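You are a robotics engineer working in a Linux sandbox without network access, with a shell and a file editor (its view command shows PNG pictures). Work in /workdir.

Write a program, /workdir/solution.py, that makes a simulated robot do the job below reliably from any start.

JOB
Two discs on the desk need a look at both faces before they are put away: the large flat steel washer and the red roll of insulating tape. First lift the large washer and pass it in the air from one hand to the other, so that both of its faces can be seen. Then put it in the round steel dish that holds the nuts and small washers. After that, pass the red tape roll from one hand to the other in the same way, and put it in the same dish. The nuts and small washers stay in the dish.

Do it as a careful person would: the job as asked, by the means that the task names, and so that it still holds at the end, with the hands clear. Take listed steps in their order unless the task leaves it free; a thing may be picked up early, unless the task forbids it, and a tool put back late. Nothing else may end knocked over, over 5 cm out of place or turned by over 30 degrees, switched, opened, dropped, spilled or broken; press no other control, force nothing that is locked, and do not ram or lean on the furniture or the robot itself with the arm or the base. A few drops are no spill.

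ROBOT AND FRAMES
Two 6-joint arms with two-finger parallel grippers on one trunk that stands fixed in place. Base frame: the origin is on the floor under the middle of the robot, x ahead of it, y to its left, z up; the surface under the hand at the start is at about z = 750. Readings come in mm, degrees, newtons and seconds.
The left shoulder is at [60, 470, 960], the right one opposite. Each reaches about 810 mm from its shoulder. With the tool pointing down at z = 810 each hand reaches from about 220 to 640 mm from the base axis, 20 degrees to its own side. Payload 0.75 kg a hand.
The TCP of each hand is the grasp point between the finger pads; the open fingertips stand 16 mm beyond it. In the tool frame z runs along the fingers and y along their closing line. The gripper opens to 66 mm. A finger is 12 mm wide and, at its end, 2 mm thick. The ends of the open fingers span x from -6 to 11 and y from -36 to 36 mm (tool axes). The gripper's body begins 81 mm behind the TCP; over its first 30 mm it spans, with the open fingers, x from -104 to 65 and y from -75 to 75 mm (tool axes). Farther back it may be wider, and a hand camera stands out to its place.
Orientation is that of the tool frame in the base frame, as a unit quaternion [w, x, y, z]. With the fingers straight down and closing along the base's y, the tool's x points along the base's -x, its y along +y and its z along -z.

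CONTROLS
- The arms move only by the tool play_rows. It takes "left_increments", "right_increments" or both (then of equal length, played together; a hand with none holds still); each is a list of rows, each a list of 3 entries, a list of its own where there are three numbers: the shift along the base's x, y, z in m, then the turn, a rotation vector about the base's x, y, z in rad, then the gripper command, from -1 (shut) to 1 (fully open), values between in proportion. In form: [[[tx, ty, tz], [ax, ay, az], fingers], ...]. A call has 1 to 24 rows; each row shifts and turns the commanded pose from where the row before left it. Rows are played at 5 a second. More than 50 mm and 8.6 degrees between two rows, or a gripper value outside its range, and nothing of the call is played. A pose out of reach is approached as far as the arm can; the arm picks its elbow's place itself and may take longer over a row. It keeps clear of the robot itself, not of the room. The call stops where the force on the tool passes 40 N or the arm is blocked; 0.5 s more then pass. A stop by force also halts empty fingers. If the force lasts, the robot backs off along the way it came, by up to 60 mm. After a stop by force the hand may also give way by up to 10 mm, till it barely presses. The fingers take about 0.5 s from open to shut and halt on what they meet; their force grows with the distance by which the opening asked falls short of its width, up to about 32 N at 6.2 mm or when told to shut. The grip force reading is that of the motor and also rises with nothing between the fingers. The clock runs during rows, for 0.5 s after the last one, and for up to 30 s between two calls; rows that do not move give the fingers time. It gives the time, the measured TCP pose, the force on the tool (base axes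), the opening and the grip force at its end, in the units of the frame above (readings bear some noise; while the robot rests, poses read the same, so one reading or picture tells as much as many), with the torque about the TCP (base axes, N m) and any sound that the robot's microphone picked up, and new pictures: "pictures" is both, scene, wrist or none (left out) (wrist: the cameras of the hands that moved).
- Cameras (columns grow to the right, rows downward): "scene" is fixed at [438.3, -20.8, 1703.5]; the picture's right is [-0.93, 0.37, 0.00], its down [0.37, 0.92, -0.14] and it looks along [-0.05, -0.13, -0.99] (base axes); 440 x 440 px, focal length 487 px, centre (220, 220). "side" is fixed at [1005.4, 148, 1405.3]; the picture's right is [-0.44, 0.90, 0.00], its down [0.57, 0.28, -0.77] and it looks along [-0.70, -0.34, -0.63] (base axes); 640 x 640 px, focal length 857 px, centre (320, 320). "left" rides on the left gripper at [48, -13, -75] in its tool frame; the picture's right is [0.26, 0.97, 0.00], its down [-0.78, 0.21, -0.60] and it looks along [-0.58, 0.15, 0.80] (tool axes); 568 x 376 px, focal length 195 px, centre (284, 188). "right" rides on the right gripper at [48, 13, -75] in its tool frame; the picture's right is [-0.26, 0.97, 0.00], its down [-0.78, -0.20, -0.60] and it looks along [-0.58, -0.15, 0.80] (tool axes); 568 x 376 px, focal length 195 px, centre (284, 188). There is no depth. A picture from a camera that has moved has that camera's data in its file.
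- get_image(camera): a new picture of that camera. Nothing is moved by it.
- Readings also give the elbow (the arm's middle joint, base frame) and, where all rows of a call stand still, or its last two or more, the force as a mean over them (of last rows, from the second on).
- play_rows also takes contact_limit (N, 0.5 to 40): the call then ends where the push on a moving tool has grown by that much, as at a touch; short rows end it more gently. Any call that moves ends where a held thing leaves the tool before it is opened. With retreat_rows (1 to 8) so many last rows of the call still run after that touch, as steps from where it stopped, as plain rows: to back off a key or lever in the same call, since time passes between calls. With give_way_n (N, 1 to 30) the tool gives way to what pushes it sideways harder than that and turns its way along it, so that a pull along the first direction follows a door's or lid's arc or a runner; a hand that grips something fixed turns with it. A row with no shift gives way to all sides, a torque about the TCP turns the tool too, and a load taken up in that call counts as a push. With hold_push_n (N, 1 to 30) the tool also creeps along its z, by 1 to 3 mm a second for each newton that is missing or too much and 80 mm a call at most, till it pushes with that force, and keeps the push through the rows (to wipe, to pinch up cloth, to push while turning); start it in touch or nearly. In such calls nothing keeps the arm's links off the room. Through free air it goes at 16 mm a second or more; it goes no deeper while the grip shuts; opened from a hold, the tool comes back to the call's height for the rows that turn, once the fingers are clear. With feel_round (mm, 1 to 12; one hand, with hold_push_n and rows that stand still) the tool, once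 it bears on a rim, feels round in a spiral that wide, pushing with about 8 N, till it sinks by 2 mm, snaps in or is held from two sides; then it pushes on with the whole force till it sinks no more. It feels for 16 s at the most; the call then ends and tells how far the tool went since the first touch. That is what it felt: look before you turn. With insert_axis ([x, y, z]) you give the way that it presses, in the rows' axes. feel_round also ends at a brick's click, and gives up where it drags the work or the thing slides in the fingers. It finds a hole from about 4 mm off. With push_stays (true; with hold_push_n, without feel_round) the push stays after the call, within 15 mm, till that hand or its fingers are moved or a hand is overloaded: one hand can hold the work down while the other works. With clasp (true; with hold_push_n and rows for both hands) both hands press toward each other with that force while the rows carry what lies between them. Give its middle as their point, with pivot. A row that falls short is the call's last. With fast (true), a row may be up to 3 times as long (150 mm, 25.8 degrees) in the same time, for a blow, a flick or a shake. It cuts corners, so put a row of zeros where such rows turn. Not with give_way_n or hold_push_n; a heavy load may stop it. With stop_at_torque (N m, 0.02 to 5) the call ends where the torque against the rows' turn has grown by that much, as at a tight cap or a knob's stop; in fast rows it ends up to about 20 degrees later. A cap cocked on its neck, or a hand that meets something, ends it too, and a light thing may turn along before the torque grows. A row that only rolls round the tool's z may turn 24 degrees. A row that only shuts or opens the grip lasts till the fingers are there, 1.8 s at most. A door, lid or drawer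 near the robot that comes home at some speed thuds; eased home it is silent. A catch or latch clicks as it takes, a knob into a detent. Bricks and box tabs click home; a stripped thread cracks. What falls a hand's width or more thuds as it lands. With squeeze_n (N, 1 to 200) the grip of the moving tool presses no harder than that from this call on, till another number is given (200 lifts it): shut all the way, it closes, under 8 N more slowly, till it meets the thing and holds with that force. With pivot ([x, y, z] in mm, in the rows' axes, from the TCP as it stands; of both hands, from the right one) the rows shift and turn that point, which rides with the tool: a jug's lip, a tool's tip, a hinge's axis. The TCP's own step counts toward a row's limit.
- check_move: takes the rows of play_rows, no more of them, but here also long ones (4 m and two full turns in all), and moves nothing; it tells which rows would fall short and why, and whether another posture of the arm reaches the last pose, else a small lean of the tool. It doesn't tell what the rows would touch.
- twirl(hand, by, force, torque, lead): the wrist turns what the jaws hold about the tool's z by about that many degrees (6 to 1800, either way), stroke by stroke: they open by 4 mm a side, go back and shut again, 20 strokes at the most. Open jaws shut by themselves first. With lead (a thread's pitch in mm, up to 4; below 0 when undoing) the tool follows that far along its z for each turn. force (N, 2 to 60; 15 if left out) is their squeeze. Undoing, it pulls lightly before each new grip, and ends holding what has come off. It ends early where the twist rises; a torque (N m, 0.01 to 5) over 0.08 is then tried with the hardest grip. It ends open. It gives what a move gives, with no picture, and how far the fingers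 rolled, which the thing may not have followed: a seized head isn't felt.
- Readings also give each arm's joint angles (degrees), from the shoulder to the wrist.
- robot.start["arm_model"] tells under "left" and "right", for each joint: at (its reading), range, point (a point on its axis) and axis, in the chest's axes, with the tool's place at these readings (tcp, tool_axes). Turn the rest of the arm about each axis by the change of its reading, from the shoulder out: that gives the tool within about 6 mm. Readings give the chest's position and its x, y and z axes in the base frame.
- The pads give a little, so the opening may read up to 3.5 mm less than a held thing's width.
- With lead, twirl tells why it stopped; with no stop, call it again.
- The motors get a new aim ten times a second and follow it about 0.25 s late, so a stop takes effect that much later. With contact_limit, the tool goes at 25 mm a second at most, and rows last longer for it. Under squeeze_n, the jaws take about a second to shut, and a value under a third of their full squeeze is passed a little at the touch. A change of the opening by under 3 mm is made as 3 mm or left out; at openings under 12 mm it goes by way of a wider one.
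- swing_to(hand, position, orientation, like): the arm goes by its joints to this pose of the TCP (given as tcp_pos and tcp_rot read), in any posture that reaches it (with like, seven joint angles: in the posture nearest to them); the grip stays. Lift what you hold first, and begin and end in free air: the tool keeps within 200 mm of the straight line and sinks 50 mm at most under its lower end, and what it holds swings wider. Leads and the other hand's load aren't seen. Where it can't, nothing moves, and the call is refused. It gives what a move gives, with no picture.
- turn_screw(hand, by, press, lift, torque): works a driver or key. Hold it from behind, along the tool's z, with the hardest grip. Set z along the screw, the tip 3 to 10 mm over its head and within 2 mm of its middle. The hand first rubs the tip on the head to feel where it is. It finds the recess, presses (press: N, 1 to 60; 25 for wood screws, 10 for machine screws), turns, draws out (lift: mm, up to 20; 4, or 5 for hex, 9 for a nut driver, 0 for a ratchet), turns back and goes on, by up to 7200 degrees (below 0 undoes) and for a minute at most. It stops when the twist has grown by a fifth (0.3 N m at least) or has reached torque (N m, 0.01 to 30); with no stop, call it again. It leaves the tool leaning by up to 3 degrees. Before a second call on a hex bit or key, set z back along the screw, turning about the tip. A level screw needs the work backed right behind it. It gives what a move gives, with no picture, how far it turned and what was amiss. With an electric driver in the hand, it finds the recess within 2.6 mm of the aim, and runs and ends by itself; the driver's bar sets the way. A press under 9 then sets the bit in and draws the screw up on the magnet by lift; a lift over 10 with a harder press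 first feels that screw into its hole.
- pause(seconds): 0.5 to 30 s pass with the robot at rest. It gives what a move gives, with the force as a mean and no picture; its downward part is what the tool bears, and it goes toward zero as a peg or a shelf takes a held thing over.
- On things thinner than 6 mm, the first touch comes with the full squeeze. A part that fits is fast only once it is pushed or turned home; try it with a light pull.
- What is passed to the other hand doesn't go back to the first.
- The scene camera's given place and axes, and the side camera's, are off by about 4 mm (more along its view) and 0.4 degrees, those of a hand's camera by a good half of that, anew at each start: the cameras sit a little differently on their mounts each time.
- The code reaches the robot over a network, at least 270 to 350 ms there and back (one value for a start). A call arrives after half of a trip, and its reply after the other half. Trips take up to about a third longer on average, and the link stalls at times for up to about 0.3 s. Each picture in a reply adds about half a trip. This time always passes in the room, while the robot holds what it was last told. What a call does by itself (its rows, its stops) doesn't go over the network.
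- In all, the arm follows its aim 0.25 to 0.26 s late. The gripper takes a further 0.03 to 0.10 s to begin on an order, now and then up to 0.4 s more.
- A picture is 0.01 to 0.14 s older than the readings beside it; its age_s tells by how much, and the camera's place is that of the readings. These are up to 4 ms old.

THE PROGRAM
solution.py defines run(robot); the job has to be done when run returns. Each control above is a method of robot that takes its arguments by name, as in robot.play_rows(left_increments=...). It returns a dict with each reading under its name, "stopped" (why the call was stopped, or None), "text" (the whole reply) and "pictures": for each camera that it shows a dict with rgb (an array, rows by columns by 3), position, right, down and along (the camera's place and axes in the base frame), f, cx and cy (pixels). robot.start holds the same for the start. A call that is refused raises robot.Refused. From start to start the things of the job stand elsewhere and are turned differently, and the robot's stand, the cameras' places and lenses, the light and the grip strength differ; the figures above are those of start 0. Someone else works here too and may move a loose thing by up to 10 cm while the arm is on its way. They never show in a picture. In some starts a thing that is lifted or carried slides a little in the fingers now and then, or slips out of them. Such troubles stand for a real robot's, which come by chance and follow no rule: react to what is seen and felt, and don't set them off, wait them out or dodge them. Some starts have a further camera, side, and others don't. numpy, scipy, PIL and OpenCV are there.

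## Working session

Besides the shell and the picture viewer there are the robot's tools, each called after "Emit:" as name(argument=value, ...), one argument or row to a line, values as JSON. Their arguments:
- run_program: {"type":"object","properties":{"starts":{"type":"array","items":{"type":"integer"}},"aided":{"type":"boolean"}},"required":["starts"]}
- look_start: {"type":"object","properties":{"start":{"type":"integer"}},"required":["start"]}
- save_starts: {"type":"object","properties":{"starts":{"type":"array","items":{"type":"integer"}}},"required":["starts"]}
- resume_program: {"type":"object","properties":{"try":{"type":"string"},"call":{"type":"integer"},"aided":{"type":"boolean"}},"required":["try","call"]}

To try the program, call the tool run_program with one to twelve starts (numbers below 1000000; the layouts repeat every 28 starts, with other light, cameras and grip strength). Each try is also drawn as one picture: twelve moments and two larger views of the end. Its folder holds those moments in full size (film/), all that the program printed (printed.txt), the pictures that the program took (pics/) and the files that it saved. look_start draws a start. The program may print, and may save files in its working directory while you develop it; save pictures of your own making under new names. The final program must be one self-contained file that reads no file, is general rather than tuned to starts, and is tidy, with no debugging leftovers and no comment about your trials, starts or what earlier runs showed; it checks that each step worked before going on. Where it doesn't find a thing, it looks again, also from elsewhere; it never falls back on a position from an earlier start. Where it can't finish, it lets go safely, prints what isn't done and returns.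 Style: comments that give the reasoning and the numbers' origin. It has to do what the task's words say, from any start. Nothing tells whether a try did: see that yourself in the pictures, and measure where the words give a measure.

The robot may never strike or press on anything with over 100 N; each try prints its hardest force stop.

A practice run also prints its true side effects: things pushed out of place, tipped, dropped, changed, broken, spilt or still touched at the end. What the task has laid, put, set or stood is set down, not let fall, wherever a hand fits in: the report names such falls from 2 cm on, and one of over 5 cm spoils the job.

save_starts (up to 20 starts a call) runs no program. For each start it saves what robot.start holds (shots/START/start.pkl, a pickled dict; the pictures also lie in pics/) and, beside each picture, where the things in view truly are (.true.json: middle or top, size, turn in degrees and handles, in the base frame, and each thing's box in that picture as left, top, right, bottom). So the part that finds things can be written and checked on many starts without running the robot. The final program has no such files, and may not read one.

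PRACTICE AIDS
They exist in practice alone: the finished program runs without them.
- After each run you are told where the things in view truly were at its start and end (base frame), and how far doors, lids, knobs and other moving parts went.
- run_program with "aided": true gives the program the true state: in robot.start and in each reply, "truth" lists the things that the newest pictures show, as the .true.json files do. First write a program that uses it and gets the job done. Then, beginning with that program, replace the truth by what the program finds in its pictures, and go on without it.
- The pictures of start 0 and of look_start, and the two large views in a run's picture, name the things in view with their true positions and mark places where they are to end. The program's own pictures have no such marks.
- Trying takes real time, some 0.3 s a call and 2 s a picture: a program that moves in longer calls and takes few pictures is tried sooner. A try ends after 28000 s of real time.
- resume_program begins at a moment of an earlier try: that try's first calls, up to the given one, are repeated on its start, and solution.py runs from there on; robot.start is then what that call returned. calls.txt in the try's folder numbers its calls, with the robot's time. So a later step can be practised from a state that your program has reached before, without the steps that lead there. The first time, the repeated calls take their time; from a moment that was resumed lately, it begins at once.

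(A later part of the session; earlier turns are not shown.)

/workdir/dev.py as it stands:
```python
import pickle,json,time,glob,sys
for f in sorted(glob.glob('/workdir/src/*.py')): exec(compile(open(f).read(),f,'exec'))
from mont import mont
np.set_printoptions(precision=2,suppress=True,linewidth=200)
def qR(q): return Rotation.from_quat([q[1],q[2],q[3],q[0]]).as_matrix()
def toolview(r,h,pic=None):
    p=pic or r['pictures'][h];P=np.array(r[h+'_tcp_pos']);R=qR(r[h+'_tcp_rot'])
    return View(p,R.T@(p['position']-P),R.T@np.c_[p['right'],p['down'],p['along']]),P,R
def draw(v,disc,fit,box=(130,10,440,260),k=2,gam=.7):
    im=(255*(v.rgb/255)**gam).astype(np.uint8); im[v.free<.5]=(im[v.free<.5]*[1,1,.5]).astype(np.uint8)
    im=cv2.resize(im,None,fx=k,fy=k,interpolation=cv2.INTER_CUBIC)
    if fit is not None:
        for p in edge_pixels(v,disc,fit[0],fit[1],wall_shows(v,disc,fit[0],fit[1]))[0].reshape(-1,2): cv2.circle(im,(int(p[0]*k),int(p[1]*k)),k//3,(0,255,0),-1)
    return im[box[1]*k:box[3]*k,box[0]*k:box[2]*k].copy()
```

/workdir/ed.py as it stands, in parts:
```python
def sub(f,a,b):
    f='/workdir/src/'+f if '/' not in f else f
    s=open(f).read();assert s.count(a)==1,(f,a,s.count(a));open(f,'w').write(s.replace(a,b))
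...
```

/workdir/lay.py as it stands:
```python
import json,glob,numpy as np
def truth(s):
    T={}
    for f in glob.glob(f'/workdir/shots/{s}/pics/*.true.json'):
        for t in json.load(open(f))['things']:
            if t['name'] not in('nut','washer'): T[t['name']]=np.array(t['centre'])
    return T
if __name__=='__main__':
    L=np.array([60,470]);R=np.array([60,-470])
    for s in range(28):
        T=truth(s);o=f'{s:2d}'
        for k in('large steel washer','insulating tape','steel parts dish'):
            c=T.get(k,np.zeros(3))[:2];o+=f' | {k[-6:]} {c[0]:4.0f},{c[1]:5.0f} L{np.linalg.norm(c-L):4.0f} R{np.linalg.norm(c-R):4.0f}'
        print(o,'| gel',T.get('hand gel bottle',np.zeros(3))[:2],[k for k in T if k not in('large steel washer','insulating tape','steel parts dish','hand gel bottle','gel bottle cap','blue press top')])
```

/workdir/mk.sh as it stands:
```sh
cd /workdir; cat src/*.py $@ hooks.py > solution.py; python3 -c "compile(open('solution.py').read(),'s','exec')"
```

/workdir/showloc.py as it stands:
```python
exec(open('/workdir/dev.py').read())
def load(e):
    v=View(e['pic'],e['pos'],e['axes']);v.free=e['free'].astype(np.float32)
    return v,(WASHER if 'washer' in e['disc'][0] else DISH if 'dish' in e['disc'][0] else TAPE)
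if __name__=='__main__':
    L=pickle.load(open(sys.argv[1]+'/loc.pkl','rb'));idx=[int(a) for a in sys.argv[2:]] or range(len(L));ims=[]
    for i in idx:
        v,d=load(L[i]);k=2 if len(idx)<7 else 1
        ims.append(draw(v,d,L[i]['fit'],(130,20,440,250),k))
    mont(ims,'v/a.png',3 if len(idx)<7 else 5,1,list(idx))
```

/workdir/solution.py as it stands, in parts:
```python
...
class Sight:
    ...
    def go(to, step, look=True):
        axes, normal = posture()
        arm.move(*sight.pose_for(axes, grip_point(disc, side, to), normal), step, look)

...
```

```bash
cd /workdir && cat src/60_job.py; cat sm2.sh; cat drop.py p1.py
```

```text
# -------------------------------------------------------------------- the job
SURE, FAINT = 0.11, 0.06    # search scores: a clear find, and the least worth a closer look
ROUNDS = 24                 # of steps for one disc; it takes three or four if all goes well


class Lost(Trouble):
    """No camera shows a thing anywhere on the desk."""


class Job:
    """Each round takes the step that fits what the hands hold, so that after any
    trouble the work goes on from the true state of things."""

    def __init__(self, robot):
        self.rig = Rig(robot)
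        self.arms = self.rig.arms
        self.has_side = "side" in robot.start["pictures"]
        self.places = {}        # centres of the upper faces of the things on the desk
        self.empty = []         # things with places where a closer look didn't find them
        self.edge = self.clutter = None
        self.done = []
        self.begin()

    def begin(self):
        self.giver = self.taker = self.grip = None
        self.good_grip = False  # fit to go on with; else the disc is laid down and taken anew
        self.passed = False     # the taker has had the disc; it never goes back to the giver
        self.released = False   # the disc has been let go inside the dish
        self.flat = True        # the disc is known to lie flat on the desk
        self.dish_known = False
        self.before = None      # the scene camera's first view, without the disc
        self.missed = []        # walls of the fallen disc at which a grip has failed
        self.slides = 0

    # ---- looking
    def parked(self, arm):
        return np.linalg.norm(arm.pose[0] - parking(arm.hand)) < 30

    def park(self, *arms):
        """Take these hands, or all empty ones, out of the way and out of the cameras' view."""
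        arms = arms or [arm for arm in self.arms.values() if arm.opening > 0]
        paths = {arm: arm.arc(parking(arm.hand), DOWN) for arm in arms if not self.parked(arm)}
        if paths:
            self.rig.play(paths)

    def scan(self, view, thing, before=None):
        """Where a view shows the thing lying flat, or else what is new since before."""
        points = grid(np.array([480.0, 0.0, DESK + thing.thick]), UP, 320, 600)
        empty = [place for other, place in self.empty if other is thing]
        if before:
            return newcomer(view, before, points + 15 * UP, empty)
        return search(view, thing, points, empty)

    def sightings(self, thing):
        """Places and their scores: by the fixed cameras, then by the empty hands' from afar."""
        scene = View(self.rig.picture("scene"))
        place, score = self.scan(scene, thing)
        yield place, 1.3 * score    # from straight above, other things look least like it
        if thing is not DISH and not self.flat and self.before:
            yield self.scan(scene, thing, self.before)
        if self.has_side:
            yield self.scan(View(self.rig.picture("side")), thing)
        for hand, arm in self.arms.items():
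            if arm.opening > 0:
                for x, y in ((300, -330), (330, -80), (480, -200)):
                    arm.travel(np.array([x, y * SIDE[hand], 1000.0]), DOWN, look=True)
                    yield self.scan(arm.view_in_base(), thing)
                self.park()

    def find(self, thing):
        place, best = None, FAINT
        for point, score in self.sightings(thing):
            if score > best:
                place, best = point, score
            if best > SURE:
                break
        self.park()
        if place is None:
            self.empty = []
            raise Lost(f"no camera finds the {thing.name}")
        self.places[thing] = np.array([*place[:2], DESK + thing.thick])

    def survey(self, disc):
        self.park()
        scene = View(self.rig.picture("scene"))
        self.places = {}
        for other in (WASHER, TAPE):
            if other is not disc and other not in self.done:
                point, score = self.scan(scene, other)
                if score > FAINT:
                    self.places[other] = point
        self.find(DISH)
        self.dish_known = True
        self.find(disc)
        if self.edge is None:
            self.edge = desk_edge(scene, min(place[0] for place in self.places.values()))
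        if self.before is None:
            self.before = copy.deepcopy(scene)
            self.before.hide(hull(disc, self.places[disc], UP, 8.0))
        self.clutter = np.insert(clutter(scene, self.places, self.edge), 3, ROOM_CLUTTER, axis=1)

    def obstacles(self, disc):
        return np.vstack([self.clutter] + [np.insert(hull(thing, place, UP), 3, ROOM_KNOWN, axis=1)
                                           for thing, place in self.places.items() if thing is not disc])

    def in_dish(self, disc):
        return np.linalg.norm((self.places[disc] - self.places[DISH])[:2]) < 50

    def inspect(self, disc):
        """How the disc lies, as the nearer hand's camera shows it."""
        place = self.places[disc]
        arm = self.arms[min(SIDE, key=lambda hand: np.linalg.norm(place - shoulder(hand)))]
        fit = locate_fallen(views_over(arm, place), disc, place)
        if fit is None:
            self.empty.append((disc, place))
            raise NotSeen(f"a closer look doesn't find the {disc.name}")
        # The readings are off by up to 6 degrees and 8 mm; propped on the tape, the washer
        # tilts by 16 degrees or more, and on top of it, it is 19 mm up.
        self.flat = (angle(fit.normal, UP) < 10 and fit.centre[2] < DESK + disc.thick + 11
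                     and not self.in_dish(disc))
        self.park()
        return fit

    # ---- the steps
    def fetch(self, disc):
        """Find the disc and lift it, or bring it nearer to that."""
        self.survey(disc)
        if self.released and self.in_dish(disc):
            self.done.append(disc)
            return
        self.released = False
        fit = None if self.flat else self.inspect(disc)
        if self.flat:
            self.pick(disc)
        elif self.passed and self.in_dish(disc):
            print(f"The {disc.name} has slipped into the dish; it was not set down.")
            self.done.append(disc)
        else:
            self.retrieve(disc, fit)

    def lifter(self, disc):
        """The arm whose turn it is to lift the disc."""
        return (self.taker if self.passed else self.giver) or self.arms[
            choose_giver(self.places[disc], self.places[DISH])]

    def pick(self, disc):
        """Lift a disc that lies flat, or slide it nearer to the hand that has to lift it."""
        centre, obstacles, arm = self.places[disc], self.obstacles(disc), self.lifter(disc)
        other = self.arms[OTHER[arm.hand]]
        stance = best_stance(arm.hand, disc, centre, obstacles, not self.passed)
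        if stance.lean > GOOD_LEAN[disc] and (self.slides < 3 or stance.lean > PICK_LEAN):
            way = best_way(other.hand, disc, centre, obstacles, self.edge + 50)
            after = way and best_stance(arm.hand, disc, way.end, obstacles, not self.passed)
            if way and way.stance.cost < 100 and (
                    stance.lean > PICK_LEAN or after.lean + after.cost < stance.lean + stance.cost - 8):
                self.slides += 1
                slide(hover(other, disc, centre, way.stance), way)
                return
        if stance.lean > PICK_LEAN:
            raise Lost(f"the {disc.name} can't be brought within the {arm.hand} hand's reach")
        sight = hover(arm, disc, centre, stance)
        straddle_on_desk(sight, stance, PICK_PUSH)
        self.lift(sight)

    def retrieve(self, disc, fit):
        """Lift a disc that has fallen on or against other things."""
        # The scene camera tells best where it lies among the others, the hand's how high.
        among = fit._replace(centre=np.array([*self.places[disc][:2], fit.centre[2]]))
        others = {thing: place for thing, place in self.places.items() if thing is not disc}
        options = []
        for arm in [self.taker] if self.passed else self.arms.values():
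            cost, axes, side = free_stance(arm.hand, disc, among, others, self.clutter, self.missed)
            options.append((cost + 15 * (arm is not self.lifter(disc)), arm, axes, side))
        cost, arm, axes, side = min(options, key=lambda option: option[0])
        if cost > 130 or len(self.missed) > 4:
            raise Lost(f"no hand gets at the {disc.name} as it lies")
        self.missed.append(-side * axes[:, 1])
        self.lift(straddle_fallen(arm, disc, fit, axes, side))
        self.missed = []

    def lift(self, sight):
        arm, disc = sight.arm, sight.thing
        shut_on(arm, disc)
        self.flat = False
        if not self.passed:
            self.giver = self.lifter(disc)
            self.taker = self.arms[OTHER[self.giver.hand]]
        self.grip = Fit(*sight.local(), 0.0, 0)
        # A hand that leans back to the disc, or far forward, can't hold it out to the other.
        lean = np.degrees(np.arcsin(-self.grip.normal[0]))
        self.good_grip = arm is self.lifter(disc) and -10 < lean < PICK_LEAN + 6
        arm.shift(30 * UP, 10)
        rise(arm, look=True)
        self.grip = held(arm, disc, self.grip)
        self.good_grip &= bite(self.grip.centre, self.grip.normal) >= LEAST_BITE

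    def set_aside(self, arm, disc):
        """Lay the disc on a bare part of the desk, from where it can be taken anew."""
        level_out(arm, self.grip)
        place = free_place({arm.hand, self.lifter(disc).hand}, disc, self.edge, self.obstacles(disc))
        lay_down(arm, disc, self.grip, place)
        self.flat = True

    def pass_on(self, disc):
        dish = self.places[DISH]
        spot = pass_spot(self.places[disc], dish, self.edge, self.obstacles(disc))
        self.grip = offer(self.giver, disc, self.grip, spot)
        # The taker takes half of the lean that the dish will ask for into its grip.
        lean = min(dish_lean(self.taker.hand, dish) // 2, 18)
        self.grip = take(self.taker, self.giver, disc, self.grip, lean)
        self.passed = True
        self.giver.fingers(OPENING - 3)
        withdraw(self.giver, 70)
        self.park()

    def stow(self, disc):
        arm = self.taker
        self.grip = held(arm, disc, self.grip)
        level_out(arm, self.grip)
        if not self.dish_known:
            self.park(*self.arms.values())
            self.find(DISH)
        self.dish_known = False     # should this step fail, the dish is looked for anew
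        sight = Sight(arm, DISH, self.places[DISH])
        put_in_dish(sight, disc, self.grip, self.edge, self.obstacles(disc))
        self.released = True
        seen = seen_in_dish(sight, disc)
        rise(arm)
        if seen:
            self.done.append(disc)

    def back_off(self):
        """After trouble: empty hands open and draw back, a full one rises."""
        for arm in self.arms.values():
            if arm.opening == 0 and not any(arm.holds(disc) for disc in (WASHER, TAPE)):
                arm.opening = OPENING
            if arm.opening > 0 and not self.parked(arm):
                arm.fingers(arm.opening)
                withdraw(arm, 60)
        for arm in self.arms.values():
            rise(arm)
        self.park()

    def holder(self, disc):
        return next((arm for arm in self.arms.values() if arm.holds(disc)), None)

    def put_away(self, disc):
        self.begin()
        trouble, losses = False, 0
        for _ in range(ROUNDS):
            try:
                if trouble:
                    self.back_off()
                    trouble = self.flat = False
                if not self.holder(disc):
                    self.fetch(disc)
                elif not self.good_grip:
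                    self.set_aside(self.holder(disc), disc)
                elif self.passed:
                    self.stow(disc)
                else:
                    self.pass_on(disc)
            except Trouble as what:
                print(f"With the {disc.name}: {what}.")
                trouble, losses = True, losses + isinstance(what, Lost)
            if disc in self.done or losses == 2:
                break
        return disc in self.done

    def let_go(self, disc):
        """Lay down a disc that is still held, and clear the hands."""
        self.back_off()
        if self.holder(disc):
            self.set_aside(self.holder(disc), disc)


def run(robot):
    job = Job(robot)
    failed = next((disc for disc in (WASHER, TAPE) if not job.put_away(disc)), None)
    for _ in range(3):
        try:
            if failed:
                job.let_go(failed)
            job.park()
            break
        except Trouble as what:
            print(f"While clearing the hands: {what}.")
    for disc in (WASHER, TAPE):
        print(f"The {disc.name} " + ("was passed and lies in the dish." if disc in job.done
                                     else "is NOT put away."))
# steps, one line for each drop or trouble
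for r in "$@"; do for d in runs/${r}*; do echo "-- $d"; grep "^==\|TROUBLE\|^real" $d/dbg.txt | grep -v "back_off\|== lay_down" | sed 's/large washer/W/;s/red tape roll/T/;s/^== //;s/(the readings are.*//;s/; the commanded.*//;s/  */ /g;s/\[ /[/g;s/\.[0-9]\b//g;s/\. / /g;s/\.\]/]/g;s/!! TROUBLE/!!/;s/ | $//' | cut -c1-130 | tr '\n' ';' | sed 's/;DROP/\n DROP/g;s/;!!/\n !!/g'; echo; done; done


# ---- practice only: scripted drops
PLAN={}
def _drop(job,disc,where):
    arm=job.holder(disc);g=job.grip;level_out(arm,g);rng=job.rng
    a=rng.uniform(0,2*np.pi);d=np.array([np.cos(a),np.sin(a),0]);dish=job.places[DISH]
    tow=unit((shoulder(arm.hand)-dish)*[1,1,0]);tilt=0
    if where=='dish': c=dish+d*rng.uniform(0,30)+rng.uniform(40,110)*UP
    elif where=='rim': c=dish+turn(Z,rng.uniform(-80,80))@tow*rng.uniform(80,90)+22*UP
    elif where=='tape': c=job.places[TAPE]+d*rng.uniform(33,55)+30*UP
    elif where=='top': c=job.places[TAPE]+d*rng.uniform(5,20)+25*UP
    else: c=pass_spot(job.places[disc],dish,job.edge,job.obstacles(disc))-20*UP;tilt=where
    if tilt: p,A=tipped(arm,g,c,tilt)
    else:
        A=upright(arm.hand,c);A=least_turn(A@g.normal,UP)@A;A=A@LEANS[min(lean_for(arm.hand,c+A@(TIP-g.centre),A),35)];p=c-A@g.centre+disc.thick*UP
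        arm.travel(np.array([*p[:2],CARRY+20]),A)
    arm.travel(p,A);arm.opening=OPENING
    dbg('== DROP',where,c)
    try: arm.shift(-40*A[:,2],30)
    finally: raise Trouble('dropped on purpose')
def _inject(name):
    f=getattr(Job,name)
    def g(s,disc):
        if not hasattr(s,'todo'):
            s.rng=np.random.default_rng(int(s.rig.robot.start['pictures']['scene']['rgb'].sum()));s.todo={k:list(v) for k,v in PLAN.items()}
        q=s.todo.get((name,disc.name[-4:]),[])
        if q:
            w=q.pop(0)
            if w=='stop': raise SystemExit
            _drop(s,disc,w)
        return f(s,disc)
    setattr(Job,name,g)
_inject('pass_on');_inject('stow')
_r0=run
def run(robot):
    try: _r0(robot)
    except SystemExit: pass
PLAN.update({('pass_on','roll'):[97,80,65],('pass_on','sher'):['top',80]})
```

```bash
cd /workdir && ls runs | tail -12; grep -h "l dish guess" runs/024*/dbg.txt | sed 's/  */ /g' | awk '{print $(NF-1),$NF}' | tr '\n' ';'; echo; bash sm2.sh 023 | cut -c1-900
```

```text
020_start119
022_start118
023_start125
023_start126
023_start127
023_start128
023_start131
023_start141
024_start117
024_start120
024_start125
024_start128
0.88 50;0.91 96;0.89 68;0.81 86;0.94 64;0.83 91;1.0 73;1.0 107;0.99 70;0.93 55;1.0 87;
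-- runs/023_start125
fetch W t0;pass_on W t26;stow W t57;indish True;fetch T t80;fetch T t109;pass_on T t132;stow T t163;indish True;real 261;
-- runs/023_start126
fetch W t0;fetch W t33;pass_on W t58
 !! stopped in row 11 (right hand): the held thing left the tool;fetch W t73;fallen 13 [324 274 754] -> [320 268 755 ] [0 -1] tilt 1 1 0s
 !! stopped in row 4 (left hand): the force on the tool passed its limit at 40 N ;fetch W t105;fallen 19 [328 262 754] -> [323 255 754 ] [-0 -0] tilt 0 1 0s;fetch W t139;pass_on W t164;stow W t194;indish True;fetch T t215;pass_on T t237;stow T t265;indish True;real 410;
-- runs/023_start127
fetch W t0;pass_on W t28
 !! stopped in row 4 (left hand): the held thing left the tool;fetch W t40;fallen 5 [372 8 754] -> [383 12 752] [-2 -0] tilt 2 1 0s;pass_on W t70;stow W t98;indish True;fetch T t120;fetch T t150;pass_on T t173;stow T t203;indish True;real 326;
-- runs/023_start128
fetch W t0;pass_on W t24;stow W t53
 !! the right hand's camera doesn't find the steel dish;stow W t68
 !! the right hand's camera doesn't find the steel dish;stow W t85;indish True;fetch T t109;pass_on T t130;stow T t159;indish True;real 270;
-- runs/023_start131
fetch W t0
 !! stopped in row 6 (left hand): the held thing left the tool;fetch W t33;fallen 4 [380 100 754] -> [370 105 754] [0 0] tilt 1 1 0s;pass_on W t62
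 !! stopped in row 5 (left hand): the held thing left the tool;fetch W t73;fallen 11 [382 126 754] -> [373 131 754] [1 0] tilt 1 1 0s;pass_on W t102;stow W t130;indish True;fetch T t153;pass_on T t174;stow T t203;indish True;real 292;
-- runs/023_start141
fetch W t0;pass_on W t25;stow W t54;indish True;fetch T t76;pass_on T t97;stow T t126;indish True;real 232;
```

```bash
cd /workdir && cat ed.py showfull.py chk3.py | head -120; python3 -c "import pyflakes; print('pyflakes ok')"
```

```text
def sub(f,a,b):
    f='/workdir/src/'+f if '/' not in f else f
    s=open(f).read();assert s.count(a)==1,(f,a,s.count(a));open(f,'w').write(s.replace(a,b))
def between(f,a,b,new):
    f='/workdir/src/'+f;s=open(f).read();i=s.index(a);j=s.index(b,i) if b else len(s);open(f,'w').write(s[:i]+new+s[j:])
exec(open('/workdir/showloc.py').read().split("if __name__")[0])
L=pickle.load(open(glob.glob('runs/'+sys.argv[1]+'*')[0]+'/loc.pkl','rb'));idx=[int(a) for a in sys.argv[2:]];ims=[]
for i in idx:
    v,d=load(L[i]);im=draw(v,d,L[i]['fit'],(0,0,568,376),1)
    if L[i]['fit'] is None:
        for p in v.project(circle(L[i]['c'],L[i]['n'],d.outer,36)[0]): cv2.circle(im,(int(p[0]),int(p[1])),1,(255,0,255),-1)
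    ims.append(im)
mont(ims,'v/a.png',min(3,len(ims)),1,idx)
exec(open('/workdir/dev.py').read())
from lay import truth
for s in range(28):
    st=pickle.load(open(f'shots/{s}/start.pkl','rb'));T=truth(s)
    pl={WASHER:T['large steel washer']+[0,0,2],TAPE:T['insulating tape']+[0,0,9.5],DISH:T['steel parts dish']+[0,0,21]};dish=pl[DISH]
    v=View(st['pictures']['scene']);pt,sc=search(v,DISH,grid(np.array([480.,0,792]),UP,320,600))
    edge=desk_edge(v,min(p[0] for p in pl.values()));cl=clutter(v,pl,edge);o=f'{s:2d} d{np.linalg.norm(pt-dish):.0f}/{sc:.2f} e{edge:.0f}'
    for d in (WASHER,TAPE):
        ob=np.vstack([np.insert(hull(t,p,UP),3,ROOM_KNOWN,axis=1) for t,p in pl.items() if t is not d and not(t is WASHER)]+[np.insert(cl,3,ROOM_CLUTTER,axis=1)])
        c=pl[d];h=choose_giver(c,dish);S=best_stance(h,d,c,ob,True)
        for k in range(3):
            if S.lean<=GOOD_LEAN[d]: break
            w=best_way(OTHER[h],d,c,ob,edge+50)
            if w is None: break
            S2=best_stance(h,d,w.end,ob,True)
            if S2.cost>S.cost-5: break
            c=w.end;S=S2
        spot=pass_spot(c,dish,edge,ob);t=OTHER[h]
        end,A=dish_spot(t,dish,S.side);A=A@LEANS[dish_lean(t,dish)];tip=end-S.side*24.5*A[:,1]+14*UP
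        U=upright(t,dish)
        def pa(g):
            tp=g-S.side*24.5*U[:,1]+14*UP;B=U@LEANS[lean_for(t,tp,U)];return tp-B@TIP,B
        g=dish_gate(spot,dish,edge,ob,pa);p,A=pa(g);tip=p+A@TIP;sh=dish-g
        o+=' | %s %s spot %3.0f,%3.0f od %2.0f gate %3.0f,%4.0f od %2.0f mr %2.0f'%(d.name[-4:],h[0],*spot[:2],over_dish(dish,c,spot),*g[:2],over_dish(dish,spot,g),max(missing_room(ob,tip+k*sh,A) for k in(0,.3,.6)))
    print(o)Traceback (most recent call last):
  File "<string>", line 1, in <module>
    import pyflakes; print('pyflakes ok')
    ^^^^^^^^^^^^^^^
ModuleNotFoundError: No module named 'pyflakes'
```

```bash
cd /workdir && python3 - <<'E'
from ed import *
sub('60_job.py','''        if place is None:
            self.empty = []
''','''        if place is None or len(self.empty) > 3:    # what is left by then is only the wood's grain
            self.empty = []
''')
E
cat > src/00_head.py <<'E'
"""Pass the large washer, then the red tape roll, from hand to hand and put each in the dish.

For each disc:
  1. The fixed cameras find it and the dish. The hand that reaches the dish best
     will take it over; if the other one can't reach the disc, it is slid nearer first.
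  2. The giver grips the ring's wall, one finger in the hole, and lifts it.
  3. It holds the disc out on edge, so that each hand's camera sees one face, and the
     taker grips the opposite wall before the giver lets go.
  4. The taker brings it low over the rim, sets it down on the nuts and looks at it there.

The arms' readings are off by millimetres and degrees, so every close move is aimed by the
hand's own camera, which measures the thing relative to the fingertips. After any trouble
(a slip, a moved thing, a stop) the hands draw back and the desk is looked at anew.
"""
E
cat > fin.sh <<'E'
cd /workdir; cat src/*.py > solution.py; python3 - <<'P'
import ast,re,collections
s=open('solution.py').read();t=ast.parse(s)
defs=set()
for n in ast.walk(t):
    if isinstance(n,(ast.FunctionDef,ast.ClassDef)): defs.add(n.name)
    if isinstance(n,ast.Name) and isinstance(n.ctx,ast.Store): defs.add(n.id)
    if isinstance(n,ast.Attribute) and isinstance(n.ctx,ast.Store): defs.add(n.attr)
    if isinstance(n,ast.alias): defs.add(n.asname or n.name)
used={n.id for n in ast.walk(t) if isinstance(n,ast.Name) and isinstance(n.ctx,ast.Load)}|{n.attr for n in ast.walk(t) if isinstance(n,ast.Attribute) and isinstance(n.ctx,ast.Load)}
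print('unused',sorted(defs-used))
for f in ast.walk(t):
    if isinstance(f,ast.FunctionDef):
        L={n.id for n in ast.walk(f) if isinstance(n,ast.Name) and isinstance(n.ctx,ast.Load)}
        S={n.id for n in ast.walk(f) if isinstance(n,ast.Name) and isinstance(n.ctx,ast.Store)}|{a.arg for a in f.args.args}
        if S-L-{'_','self'}: print(f.name,S-L)
import builtins
glob={n.id for n in ast.walk(t) if isinstance(n,ast.Name) and isinstance(n.ctx,ast.Load)}-defs-{a.arg for a in ast.walk(t) if isinstance(a,ast.arg)}-set(dir(builtins))-{h.name for h in ast.walk(t) if isinstance(h,ast.ExceptHandler)}
print('undefined',glob,'lines',s.count('\n'),'longest',max(map(len,s.split('\n'))))
P
E
bash fin.sh; bash mk.sh; tail -3 solution.py
```

```text
unused ['_', '__init__', 'run']
undefined set() lines 1523 longest 107
        if c=='scene' and r.get('truth'): s.truth=r['truth'] if isinstance(r['truth'],list) else r['truth'].get('things',[])
    return P[c]
Rig.picture=_picture
```

Emit:
run_program(
  starts=[129,130,132,133,134,135,136,137],
)

```text
start 129: the program ran to its end; ended at 156 s after 60 calls; force stops 0; side effects: none; picture: runs/025_start129/film.png
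truly, at the start (base frame, mm): large steel washer middle [447.0, 129.0, 752.0], turned 13.0 degrees; steel parts dish middle [532.0, -50.0, 771.0], turned -54.0 degrees; insulating tape middle [316.0, -128.0, 759.0], turned 27.0 degrees; blue press top middle [381.0, -296.0, 850.0], turned to 0.0 degrees (shut 0.0, open 20.0); gel bottle cap middle [381.0, -296.0, 836.0], turned 154.0 degrees; hand gel bottle middle [381.0, -296.0, 794.0], turned 154.0 degrees; washer middle [502.0, -47.0, 765.0], turned -54.0 degrees; nut middle [533.0, -18.0, 768.0], turned -44.0 degrees; nut middle [556.0, -32.0, 768.0], turned -14.0 degrees; washer middle [524.0, -76.0, 765.0], turned -54.0 degrees; nut middle [562.0, -60.0, 768.0], turned -54.0 degrees; rechargeable battery middle [537.0, 329.0, 778.0], turned 95.0 degrees; rechargeable battery middle [573.0, 329.0, 778.0], turned -16.0 degrees; rechargeable battery middle [537.0, 365.0, 778.0], turned 58.0 degrees; rechargeable battery middle [573.0, 365.0, 778.0], turned -53.0 degrees; battery rack middle [555.0, 365.0, 761.0], turned -90.0 degrees
truly, at the end (base frame, mm): large steel washer middle [510.0, -52.0, 769.0], turned -14.0 degrees; steel parts dish middle [532.0, -50.0, 771.0], turned -54.0 degrees; insulating tape middle [506.0, -34.0, 781.0], turned -9.0 degrees; blue press top middle [381.0, -296.0, 850.0], turned to 0.0 degrees (shut 0.0, open 20.0); gel bottle cap middle [381.0, -296.0, 836.0], turned 154.0 degrees; parts scale middle [430.0, -705.0, 759.0], turned -90.0 degrees; parts scale tare button middle [344.0, -760.0, 769.0], slid to -0.0 (shut 0.0, open 2.0); hand gel bottle middle [381.0, -296.0, 794.0], turned 154.0 degrees; rechargeable battery middle [537.0, 401.0, 778.0], turned 21.0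 degrees; rechargeable battery middle [537.0, 365.0, 778.0], turned 58.0 degrees; rechargeable battery middle [537.0, 329.0, 778.0], turned 95.0 degrees; rechargeable battery middle [573.0, 365.0, 778.0], turned -53.0 degrees; battery rack middle [555.0, 365.0, 761.0], turned -90.0 degrees; rechargeable battery middle [573.0, 329.0, 778.0], turned -16.0 degrees; video adapter middle [652.0, -536.0, 759.0], turned 0.0 degrees; monitor lead plug middle [652.0, -591.0, 758.0], turned 0.0 degrees
truly, parts that move: blue press top turns from 0 (shut) to 20 (open) degrees: 0 at the start, 0 to 0 on the way, 0 at the end; parts scale tare button slides from 0 (shut) to 2 (open) mm: -0 at the start, -0 to -0 on the way, -0 at the end
The large washer was passed and lies in the dish.
The red tape roll was passed and lies in the dish.

start 130: the program ran to its end; ended at 181 s after 71 calls; force stops 0; side effects: none; picture: runs/025_start130/film.png
truly, at the start (base frame, mm): large steel washer middle [413.0, 160.0, 752.0], turned -43.0 degrees; steel parts dish middle [560.0, -33.0, 771.0], turned -65.0 degrees; insulating tape middle [404.0, -142.0, 759.0], turned -63.0 degrees; blue press top middle [381.0, -276.0, 850.0], turned to 0.0 degrees (shut 0.0, open 20.0); gel bottle cap middle [381.0, -276.0, 836.0], turned 154.0 degrees; hand gel bottle middle [381.0, -276.0, 794.0], turned 154.0 degrees; rechargeable battery middle [537.0, 329.0, 778.0], turned 95.0 degrees; washer middle [547.0, -57.0, 765.0], turned -65.0 degrees; washer middle [532.0, -24.0, 765.0], turned -65.0 degrees; nut middle [567.0, -2.0, 768.0], turned -55.0 degrees; rechargeable battery middle [537.0, 365.0, 778.0], turned 58.0 degrees; rechargeable battery middle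 [573.0, 329.0, 778.0], turned -16.0 degrees; nut middle [587.0, -49.0, 768.0], turned -65.0 degrees; nut middle [587.0, -20.0, 768.0], turned -25.0 degrees; rechargeable battery middle [573.0, 365.0, 778.0], turned -53.0 degrees; battery rack middle [555.0, 365.0, 761.0], turned -90.0 degrees
truly, at the end (base frame, mm): large steel washer middle [532.0, -35.0, 769.0], turned 43.0 degrees; steel parts dish middle [560.0, -33.0, 771.0], turned -65.0 degrees; insulating tape middle [538.0, -24.0, 781.0], turned 82.0 degrees; blue press top middle [381.0, -276.0, 850.0], turned to 0.0 degrees (shut 0.0, open 20.0); parts scale middle [430.0, -705.0, 759.0], turned -90.0 degrees; gel bottle cap middle [381.0, -276.0, 836.0], turned 154.0 degrees; parts scale tare button middle [344.0, -760.0, 769.0], slid to -0.0 (shut 0.0, open 2.0); hand gel bottle middle [381.0, -276.0, 794.0], turned 154.0 degrees; rechargeable battery middle [537.0, 365.0, 778.0], turned 58.0 degrees; rechargeable battery middle [537.0, 329.0, 778.0], turned 95.0 degrees; battery rack middle [555.0, 365.0, 761.0], turned -90.0 degrees; rechargeable battery middle [573.0, 329.0, 778.0], turned -16.0 degrees; video adapter middle [652.0, -536.0, 759.0], turned 0.0 degrees; monitor lead plug middle [652.0, -591.0, 758.0], turned 0.0 degrees
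truly, parts that move: blue press top turns from 0 (shut) to 20 (open) degrees: 0 at the start, 0 to 0 on the way, 0 at the end; parts scale tare button slides from 0 (shut) to 2 (open) mm: -0 at the start, -0 to -0 on the way, -0 at the end; battery charger lid turns from 0 (shut) to 125 (open) degrees: -0 at the start, -0 to -0 on the way, -0 at the end
With the red tape roll: the red tape roll is not where it was.
The large washer was passed and lies in the dish.
The red tape roll was passed and lies in the dish.

start 132: the program ran to its end; ended at 149 s after 60 calls; force stops 0; side effects: none; picture: runs/025_start132/film.png
truly, at the start (base frame, mm): large steel washer middle [322.0, 129.0, 752.0], turned 22.0 degrees; steel parts dish middle [520.0, 75.0, 771.0], turned -90.0 degrees; insulating tape middle [482.0, -119.0, 759.0], turned -148.0 degrees; blue press top middle [381.0, -217.0, 850.0], turned to 0.0 degrees (shut 0.0, open 20.0); gel bottle cap middle [381.0, -217.0, 836.0], turned 154.0 degrees; hand gel bottle middle [381.0, -217.0, 794.0], turned 154.0 degrees; washer middle [498.0, 95.0, 765.0], turned -90.0 degrees; washer middle [498.0, 59.0, 765.0], turned -90.0 degrees; nut middle [538.0, 49.0, 768.0], turned -90.0 degrees; nut middle [540.0, 100.0, 768.0], turned -80.0 degrees; nut middle [550.0, 75.0, 768.0], turned -50.0 degrees; rechargeable battery middle [537.0, 329.0, 778.0], turned 95.0 degrees; rechargeable battery middle [537.0, 365.0, 778.0], turned 58.0 degrees; rechargeable battery middle [573.0, 329.0, 778.0], turned -16.0 degrees; battery rack middle [555.0, 365.0, 761.0], turned -90.0 degrees; rechargeable battery middle [573.0, 365.0, 778.0], turned -53.0 degrees
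truly, at the end (base frame, mm): large steel washer middle [502.0, 67.0, 771.0], turned -25.0 degrees; steel parts dish middle [520.0, 75.0, 771.0], turned -90.0 degrees; insulating tape middle [504.0, 74.0, 783.0], turned 149.0 degrees; parts scale middle [430.0, -705.0, 759.0], turned -90.0 degrees; parts scale tare button middle [344.0, -760.0, 769.0], slid to -0.0 (shut 0.0, open 2.0); blue press top middle [381.0, -217.0, 850.0], turned to 0.0 degrees (shut 0.0, open 20.0); rechargeable battery middle [537.0, 365.0, 778.0], turned 58.0 degrees; gel bottle cap middle [381.0, -217.0, 836.0], turned 154.0 degrees; rechargeable battery middle [537.0, 329.0, 778.0], turned 95.0 degrees; rechargeable battery middle [573.0, 365.0, 778.0], turned -53.0 degrees; battery rack middle [555.0, 365.0, 761.0], turned -90.0 degrees; hand gel bottle middle [381.0, -217.0, 794.0], turned 154.0 degrees; rechargeable battery middle [573.0, 329.0, 778.0], turned -16.0 degrees; video adapter middle [652.0, -535.0, 759.0], turned 0.0 degrees; monitor lead plug middle [652.0, -590.0, 758.0], turned 0.0 degrees
truly, parts that move: blue press top turns from 0 (shut) to 20 (open) degrees: 0 at the start, 0 to 0 on the way, 0 at the end; battery tester lid turns from 0 (shut) to 125 (open) degrees: -0 at the start, -0 to -0 on the way, -0 at the end; battery charger lid turns from 0 (shut) to 125 (open) degrees: -0 at the start, -0 to -0 on the way, -0 at the end; parts scale tare button slides from 0 (shut) to 2 (open) mm: -0 at the start, -0 to -0 on the way, -0 at the end
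The large washer was passed and lies in the dish.
The red tape roll was passed and lies in the dish.

start 133: the program ran to its end; ended at 247 s after 91 calls; force stops 2, the hardest at 40 N; side effects: none; picture: runs/025_start133/film.png
truly, at the start (base frame, mm): large steel washer middle [430.0, 10.0, 752.0], turned -5.0 degrees; steel parts dish middle [635.0, -55.0, 771.0], turned 170.0 degrees; insulating tape middle [407.0, -98.0, 759.0], turned -25.0 degrees; blue press top middle [481.0, -268.0, 850.0], turned to 0.0 degrees (shut 0.0, open 20.0); gel bottle cap middle [481.0, -268.0, 836.0], turned 154.0 degrees; hand gel bottle middle [481.0, -268.0, 794.0], turned 154.0 degrees; nut middle [606.0, -69.0, 768.0], turned 170.0 degrees; nut middle [630.0, -85.0, 768.0], turned -150.0 degrees; washer middle [623.0, -31.0, 765.0], turned 170.0 degrees; nut middle [656.0, -79.0, 768.0], turned -180.0 degrees; washer middle [658.0, -37.0, 765.0], turned 170.0 degrees
truly, at the end (base frame, mm): large steel washer middle [609.0, -62.0, 773.0], turned -62.0 degrees; steel parts dish middle [635.0, -55.0, 771.0], turned 170.0 degrees; insulating tape middle [603.0, -65.0, 785.0], turned -15.0 degrees; blue press top middle [481.0, -268.0, 850.0], turned to 0.0 degrees (shut 0.0, open 20.0); parts scale tare button middle [444.0, -760.0, 769.0], slid to -0.0 (shut 0.0, open 2.0); gel bottle cap middle [481.0, -268.0, 836.0], turned 154.0 degrees; parts scale middle [530.0, -705.0, 759.0], turned -90.0 degrees; hand gel bottle middle [481.0, -268.0, 794.0], turned 154.0 degrees; rechargeable battery middle [637.0, 401.0, 778.0], turned 21.0 degrees; rechargeable battery middle [637.0, 365.0, 778.0], turned 58.0 degrees
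truly, parts that move: blue press top turns from 0 (shut) to 20 (open) degrees: 0 at the start, 0 to 0 on the way, 0 at the end; parts scale tare button slides from 0 (shut) to 2 (open) mm: -0 at the start, -0 to -0 on the way, -0 at the end
With the large washer: stopped in row 1 (left hand): the force on the tool passed its limit at 40 N (the readings are from after the stop); the commanded pose is now the measured one.
With the large washer: stopped in row 1 (left hand): the force on the tool passed its limit at 40 N (the readings are from after the stop); the commanded pose is now the measured one.
The large washer was passed and lies in the dish.
The red tape roll was passed and lies in the dish.

start 134: the program ran to its end; ended at 187 s after 75 calls; force stops 0; side effects: none; picture: runs/025_start134/film.png
truly, at the start (base frame, mm): large steel washer middle [409.0, 200.0, 752.0], turned 129.0 degrees; steel parts dish middle [620.0, 90.0, 771.0], turned -90.0 degrees; insulating tape middle [431.0, -117.0, 759.0], turned 88.0 degrees; blue press top middle [481.0, -203.0, 850.0], turned to 0.0 degrees (shut 0.0, open 20.0); gel bottle cap middle [481.0, -203.0, 836.0], turned 154.0 degrees; hand gel bottle middle [481.0, -203.0, 794.0], turned 154.0 degrees; washer middle [598.0, 110.0, 765.0], turned -90.0 degrees; washer middle [598.0, 74.0, 765.0], turned -90.0 degrees; nut middle [640.0, 115.0, 768.0], turned -80.0 degrees; rechargeable battery middle [637.0, 379.0, 778.0], turned 95.0 degrees; nut middle [650.0, 90.0, 768.0], turned -50.0 degrees; rechargeable battery middle [637.0, 415.0, 778.0], turned 58.0 degrees; nut middle [638.0, 64.0, 768.0], turned -90.0 degrees; rechargeable battery middle [673.0, 379.0, 778.0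], turned -16.0 degrees; rechargeable battery middle [637.0, 451.0, 778.0], turned 21.0 degrees; battery rack middle [655.0, 415.0, 761.0], turned -90.0 degrees
truly, at the end (base frame, mm): large steel washer middle [596.0, 95.0, 769.0], turned -84.0 degrees; steel parts dish middle [620.0, 90.0, 771.0], turned -90.0 degrees; insulating tape middle [592.0, 97.0, 780.0], turned -75.0 degrees; parts scale tare button middle [444.0, -710.0, 769.0], slid to -0.0 (shut 0.0, open 2.0); parts scale middle [530.0, -655.0, 759.0], turned -90.0 degrees; rechargeable battery middle [637.0, 451.0, 778.0], turned 21.0 degrees; blue press top middle [481.0, -203.0, 850.0], turned to 0.0 degrees (shut 0.0, open 20.0); rechargeable battery middle [637.0, 415.0, 778.0], turned 58.0 degrees; gel bottle cap middle [481.0, -203.0, 836.0], turned 154.0 degrees; rechargeable battery middle [637.0, 379.0, 778.0], turned 95.0 degrees; circuit board middle [655.0, 595.0, 757.0], turned -90.0 degrees; rechargeable battery middle [673.0, 451.0, 778.0], turned -90.0 degrees; battery rack middle [655.0, 415.0, 761.0], turned -90.0 degrees; rechargeable battery middle [673.0, 415.0, 778.0], turned -53.0 degrees; hand gel bottle middle [481.0, -203.0, 794.0], turned 154.0 degrees
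truly, parts that move: blue press top turns from 0 (shut) to 20 (open) degrees: 0 at the start, 0 to 0 on the way, 0 at the end; parts scale tare button slides from 0 (shut) to 2 (open) mm: -0 at the start, -0 to -0 on the way, -0 at the end; test button slides from 0 (shut) to 2 (open) mm: -0 at the start, -0 to -0 on the way, -0 at the end; battery tester lid turns from 0 (shut) to 125 (open) degrees: -0 at the start, -0 to -0 on the way, -0 at the end
The large washer was passed and lies in the dish.
The red tape roll was passed and lies in the dish.

start 135: the program ran to its end; ended at 152 s after 60 calls; force stops 0; side effects: none; picture: runs/025_start135/film.png
truly, at the start (base frame, mm): large steel washer middle [318.0, 100.0, 752.0], turned 37.0 degrees; steel parts dish middle [512.0, -20.0, 771.0], turned -63.0 degrees; insulating tape middle [269.0, -174.0, 759.0], turned 10.0 degrees; washer middle [483.0, -12.0, 765.0], turned -63.0 degrees; nut middle [519.0, 11.0, 768.0], turned -53.0 degrees; washer middle [500.0, -44.0, 765.0], turned -63.0 degrees; nut middle [539.0, -6.0, 768.0], turned -23.0 degrees; nut middle [540.0, -35.0, 768.0], turned -63.0 degrees; blue press top middle [272.0, -343.0, 850.0], turned to 0.0 degrees (shut 0.0, open 20.0); gel bottle cap middle [272.0, -343.0, 836.0], turned 154.0 degrees; rechargeable battery middle [537.0, 329.0, 778.0], turned 95.0 degrees; rechargeable battery middle [573.0, 329.0, 778.0], turned -16.0 degrees; rechargeable battery middle [537.0, 365.0, 778.0], turned 58.0 degrees; hand gel bottle middle [272.0, -343.0, 794.0], turned 154.0 degrees; battery rack middle [555.0, 365.0, 761.0], turned -90.0 degrees; rechargeable battery middle [573.0, 365.0, 778.0], turned -53.0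 degrees
truly, at the end (base frame, mm): large steel washer middle [490.0, -19.0, 769.0], turned -52.0 degrees; steel parts dish middle [512.0, -20.0, 771.0], turned -63.0 degrees; insulating tape middle [489.0, -8.0, 781.0], turned 4.0 degrees; blue press top middle [272.0, -343.0, 850.0], turned to 0.0 degrees (shut 0.0, open 20.0); gel bottle cap middle [272.0, -343.0, 836.0], turned 154.0 degrees; hand gel bottle middle [272.0, -343.0, 794.0], turned 154.0 degrees; parts scale middle [430.0, -705.0, 759.0], turned -90.0 degrees; parts scale tare button middle [344.0, -760.0, 769.0], slid to -0.0 (shut 0.0, open 2.0); circuit board middle [555.0, 545.0, 757.0], turned -90.0 degrees; rechargeable battery middle [537.0, 401.0, 778.0], turned 21.0 degrees; rechargeable battery middle [537.0, 365.0, 778.0], turned 58.0 degrees; rechargeable battery middle [573.0, 401.0, 778.0], turned -90.0 degrees; rechargeable battery middle [537.0, 329.0, 778.0], turned 95.0 degrees; rechargeable battery middle [573.0, 365.0, 778.0], turned -53.0 degrees; battery rack middle [555.0, 365.0, 761.0], turned -90.0 degrees; soldering iron middle [580.0, 713.0, 795.0], turned -155.0 degrees
truly, parts that move: blue press top turns from 0 (shut) to 20 (open) degrees: 0 at the start, 0 to 0 on the way, 0 at the end; parts scale tare button slides from 0 (shut) to 2 (open) mm: -0 at the start, -0 to -0 on the way, -0 at the end; test button slides from 0 (shut) to 2 (open) mm: -0 at the start, -0 to -0 on the way, -0 at the end
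The large washer was passed and lies in the dish.
The red tape roll was passed and lies in the dish.

start 136: the program ran to its end; ended at 224 s after 85 calls; force stops 0; side effects: none; picture: runs/025_start136/film.png
truly, at the start (base frame, mm): large steel washer middle [380.0, 312.0, 752.0], turned 145.0 degrees; steel parts dish middle [570.0, 108.0, 771.0], turned -90.0 degrees; insulating tape middle [334.0, 47.0, 759.0], turned 176.0 degrees; blue press top middle [431.0, -184.0, 850.0], turned to 0.0 degrees (shut 0.0, open 20.0); gel bottle cap middle [431.0, -184.0, 836.0], turned 154.0 degrees; hand gel bottle middle [431.0, -184.0, 794.0], turned 154.0 degrees; washer middle [548.0, 92.0, 765.0], turned -90.0 degrees; rechargeable battery middle [587.0, 365.0, 778.0], turned 58.0 degrees; rechargeable battery middle [587.0, 401.0, 778.0], turned 21.0 degrees; rechargeable battery middle [587.0, 329.0, 778.0], turned 95.0 degrees; washer middle [548.0, 128.0, 765.0], turned -90.0 degrees; nut middle [588.0, 82.0, 768.0], turned -90.0 degrees; rechargeable battery middle [623.0, 365.0, 778.0], turned -53.0 degrees; rechargeable battery middle [623.0, 401.0, 778.0], turned -90.0 degrees; rechargeable battery middle [623.0, 329.0, 778.0], turned -16.0 degrees; battery rack middle [605.0, 365.0, 761.0], turned -90.0 degrees
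truly, at the end (base frame, mm): large steel washer middle [548.0, 107.0, 769.0], turned -69.0 degrees; steel parts dish middle [570.0, 108.0, 771.0], turned -90.0 degrees; insulating tape middle [550.0, 108.0, 780.0], turned -81.0 degrees; parts scale tare button middle [394.0, -760.0, 769.0], slid to -0.0 (shut 0.0, open 2.0); parts scale middle [480.0, -705.0, 759.0], turned -90.0 degrees; circuit board middle [605.0, 545.0, 757.0], turned -90.0 degrees; rechargeable battery middle [587.0, 401.0, 778.0], turned 21.0 degrees; rechargeable battery middle [587.0, 365.0, 778.0], turned 58.0 degrees; blue press top middle [431.0, -184.0, 850.0], turned to 0.0 degrees (shut 0.0, open 20.0); rechargeable battery middle [623.0, 401.0, 778.0], turned -90.0 degrees; gel bottle cap middle [431.0, -184.0, 836.0], turned 154.0 degrees; rechargeable battery middle [587.0, 329.0, 778.0], turned 95.0 degrees; battery rack middle [605.0, 365.0, 761.0], turned -90.0 degrees; rechargeable battery middle [623.0, 365.0, 778.0], turned -53.0 degrees; soldering iron middle [630.0, 713.0, 795.0], turned -155.0 degrees; iron rest middle [630.0, 702.0, 780.0], turned -90.0 degrees
truly, parts that move: blue press top turns from 0 (shut) to 20 (open) degrees: 0 at the start, 0 to 0 on the way, 0 at the end; test button slides from 0 (shut) to 2 (open) mm: -0 at the start, -0 to -0 on the way, -0 at the end; battery tester lid turns from 0 (shut) to 125 (open) degrees: -0 at the start, -0 to -0 on the way, -0 at the end; parts scale tare button slides from 0 (shut) to 2 (open) mm: -0 at the start, -0 to -0 on the way, -0 at the end
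The large washer was passed and lies in the dish.
The red tape roll was passed and lies in the dish.

start 137: the program ran to its end; ended at 186 s after 74 calls; force stops 0; side effects: none; picture: runs/025_start137/film.png
truly, at the start (base frame, mm): large steel washer middle [408.0, 175.0, 752.0], turned -85.0 degrees; steel parts dish middle [586.0, 58.0, 771.0], turned -36.0 degrees; insulating tape middle [392.0, -42.0, 759.0], turned 69.0 degrees; blue press top middle [381.0, -213.0, 850.0], turned to 0.0 degrees (shut 0.0, open 20.0); gel bottle cap middle [381.0, -213.0, 836.0], turned 154.0 degrees; hand gel bottle middle [381.0, -213.0, 794.0], turned 154.0 degrees; washer middle [557.0, 52.0, 765.0], turned -36.0 degrees; washer middle [586.0, 31.0, 765.0], turned -36.0 degrees; nut middle [577.0, 89.0, 768.0], turned -26.0 degrees; nut middle [604.0, 82.0, 768.0], turned 4.0 degrees; nut middle [618.0, 57.0, 768.0], turned -36.0 degrees; rechargeable battery middle [537.0, 379.0, 778.0], turned 95.0 degrees
truly, at the end (base frame, mm): large steel washer middle [567.0, 60.0, 772.0], turned 125.0 degrees; steel parts dish middle [586.0, 58.0, 771.0], turned -36.0 degrees; insulating tape middle [559.0, 68.0, 783.0], turned -47.0 degrees; parts scale middle [430.0, -655.0, 759.0], turned -90.0 degrees; parts scale tare button middle [344.0, -710.0, 769.0], slid to -0.0 (shut 0.0, open 2.0); rechargeable battery middle [537.0, 415.0, 778.0], turned 58.0 degrees; rechargeable battery middle [537.0, 379.0, 778.0], turned 95.0 degrees; battery rack middle [555.0, 415.0, 761.0], turned -90.0 degrees; blue press top middle [381.0, -213.0, 850.0], turned to 0.0 degrees (shut 0.0, open 20.0); gel bottle cap middle [381.0, -213.0, 836.0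], turned 154.0 degrees; rechargeable battery middle [573.0, 379.0, 778.0], turned -16.0 degrees; hand gel bottle middle [381.0, -213.0, 794.0], turned 154.0 degrees; motor test rig lid middle [512.0, -850.0, 807.0], turned to -0.0 degrees (shut 0.0, open 125.0); monitor lead plug middle [652.0, -540.0, 758.0], turned 0.0 degrees; video adapter middle [652.0, -485.0, 759.0], turned 0.0 degrees
truly, parts that move: blue press top turns from 0 (shut) to 20 (open) degrees: 0 at the start, 0 to 0 on the way, 0 at the end; motor test rig lid turns from 0 (shut) to 125 (open) degrees: -0 at the start, -0 to -0 on the way, -0 at the end; battery charger lid turns from 0 (shut) to 125 (open) degrees: -0 at the start, -0 to -0 on the way, -0 at the end; test button slides from 0 (shut) to 2 (open) mm: -0 at the start, -0 to -0 on the way, -0 at the end; parts scale tare button slides from 0 (shut) to 2 (open) mm: -0 at the start, -0 to -0 on the way, -0 at the end
The large washer was passed and lies in the dish.
The red tape roll was passed and lies in the dish.
```

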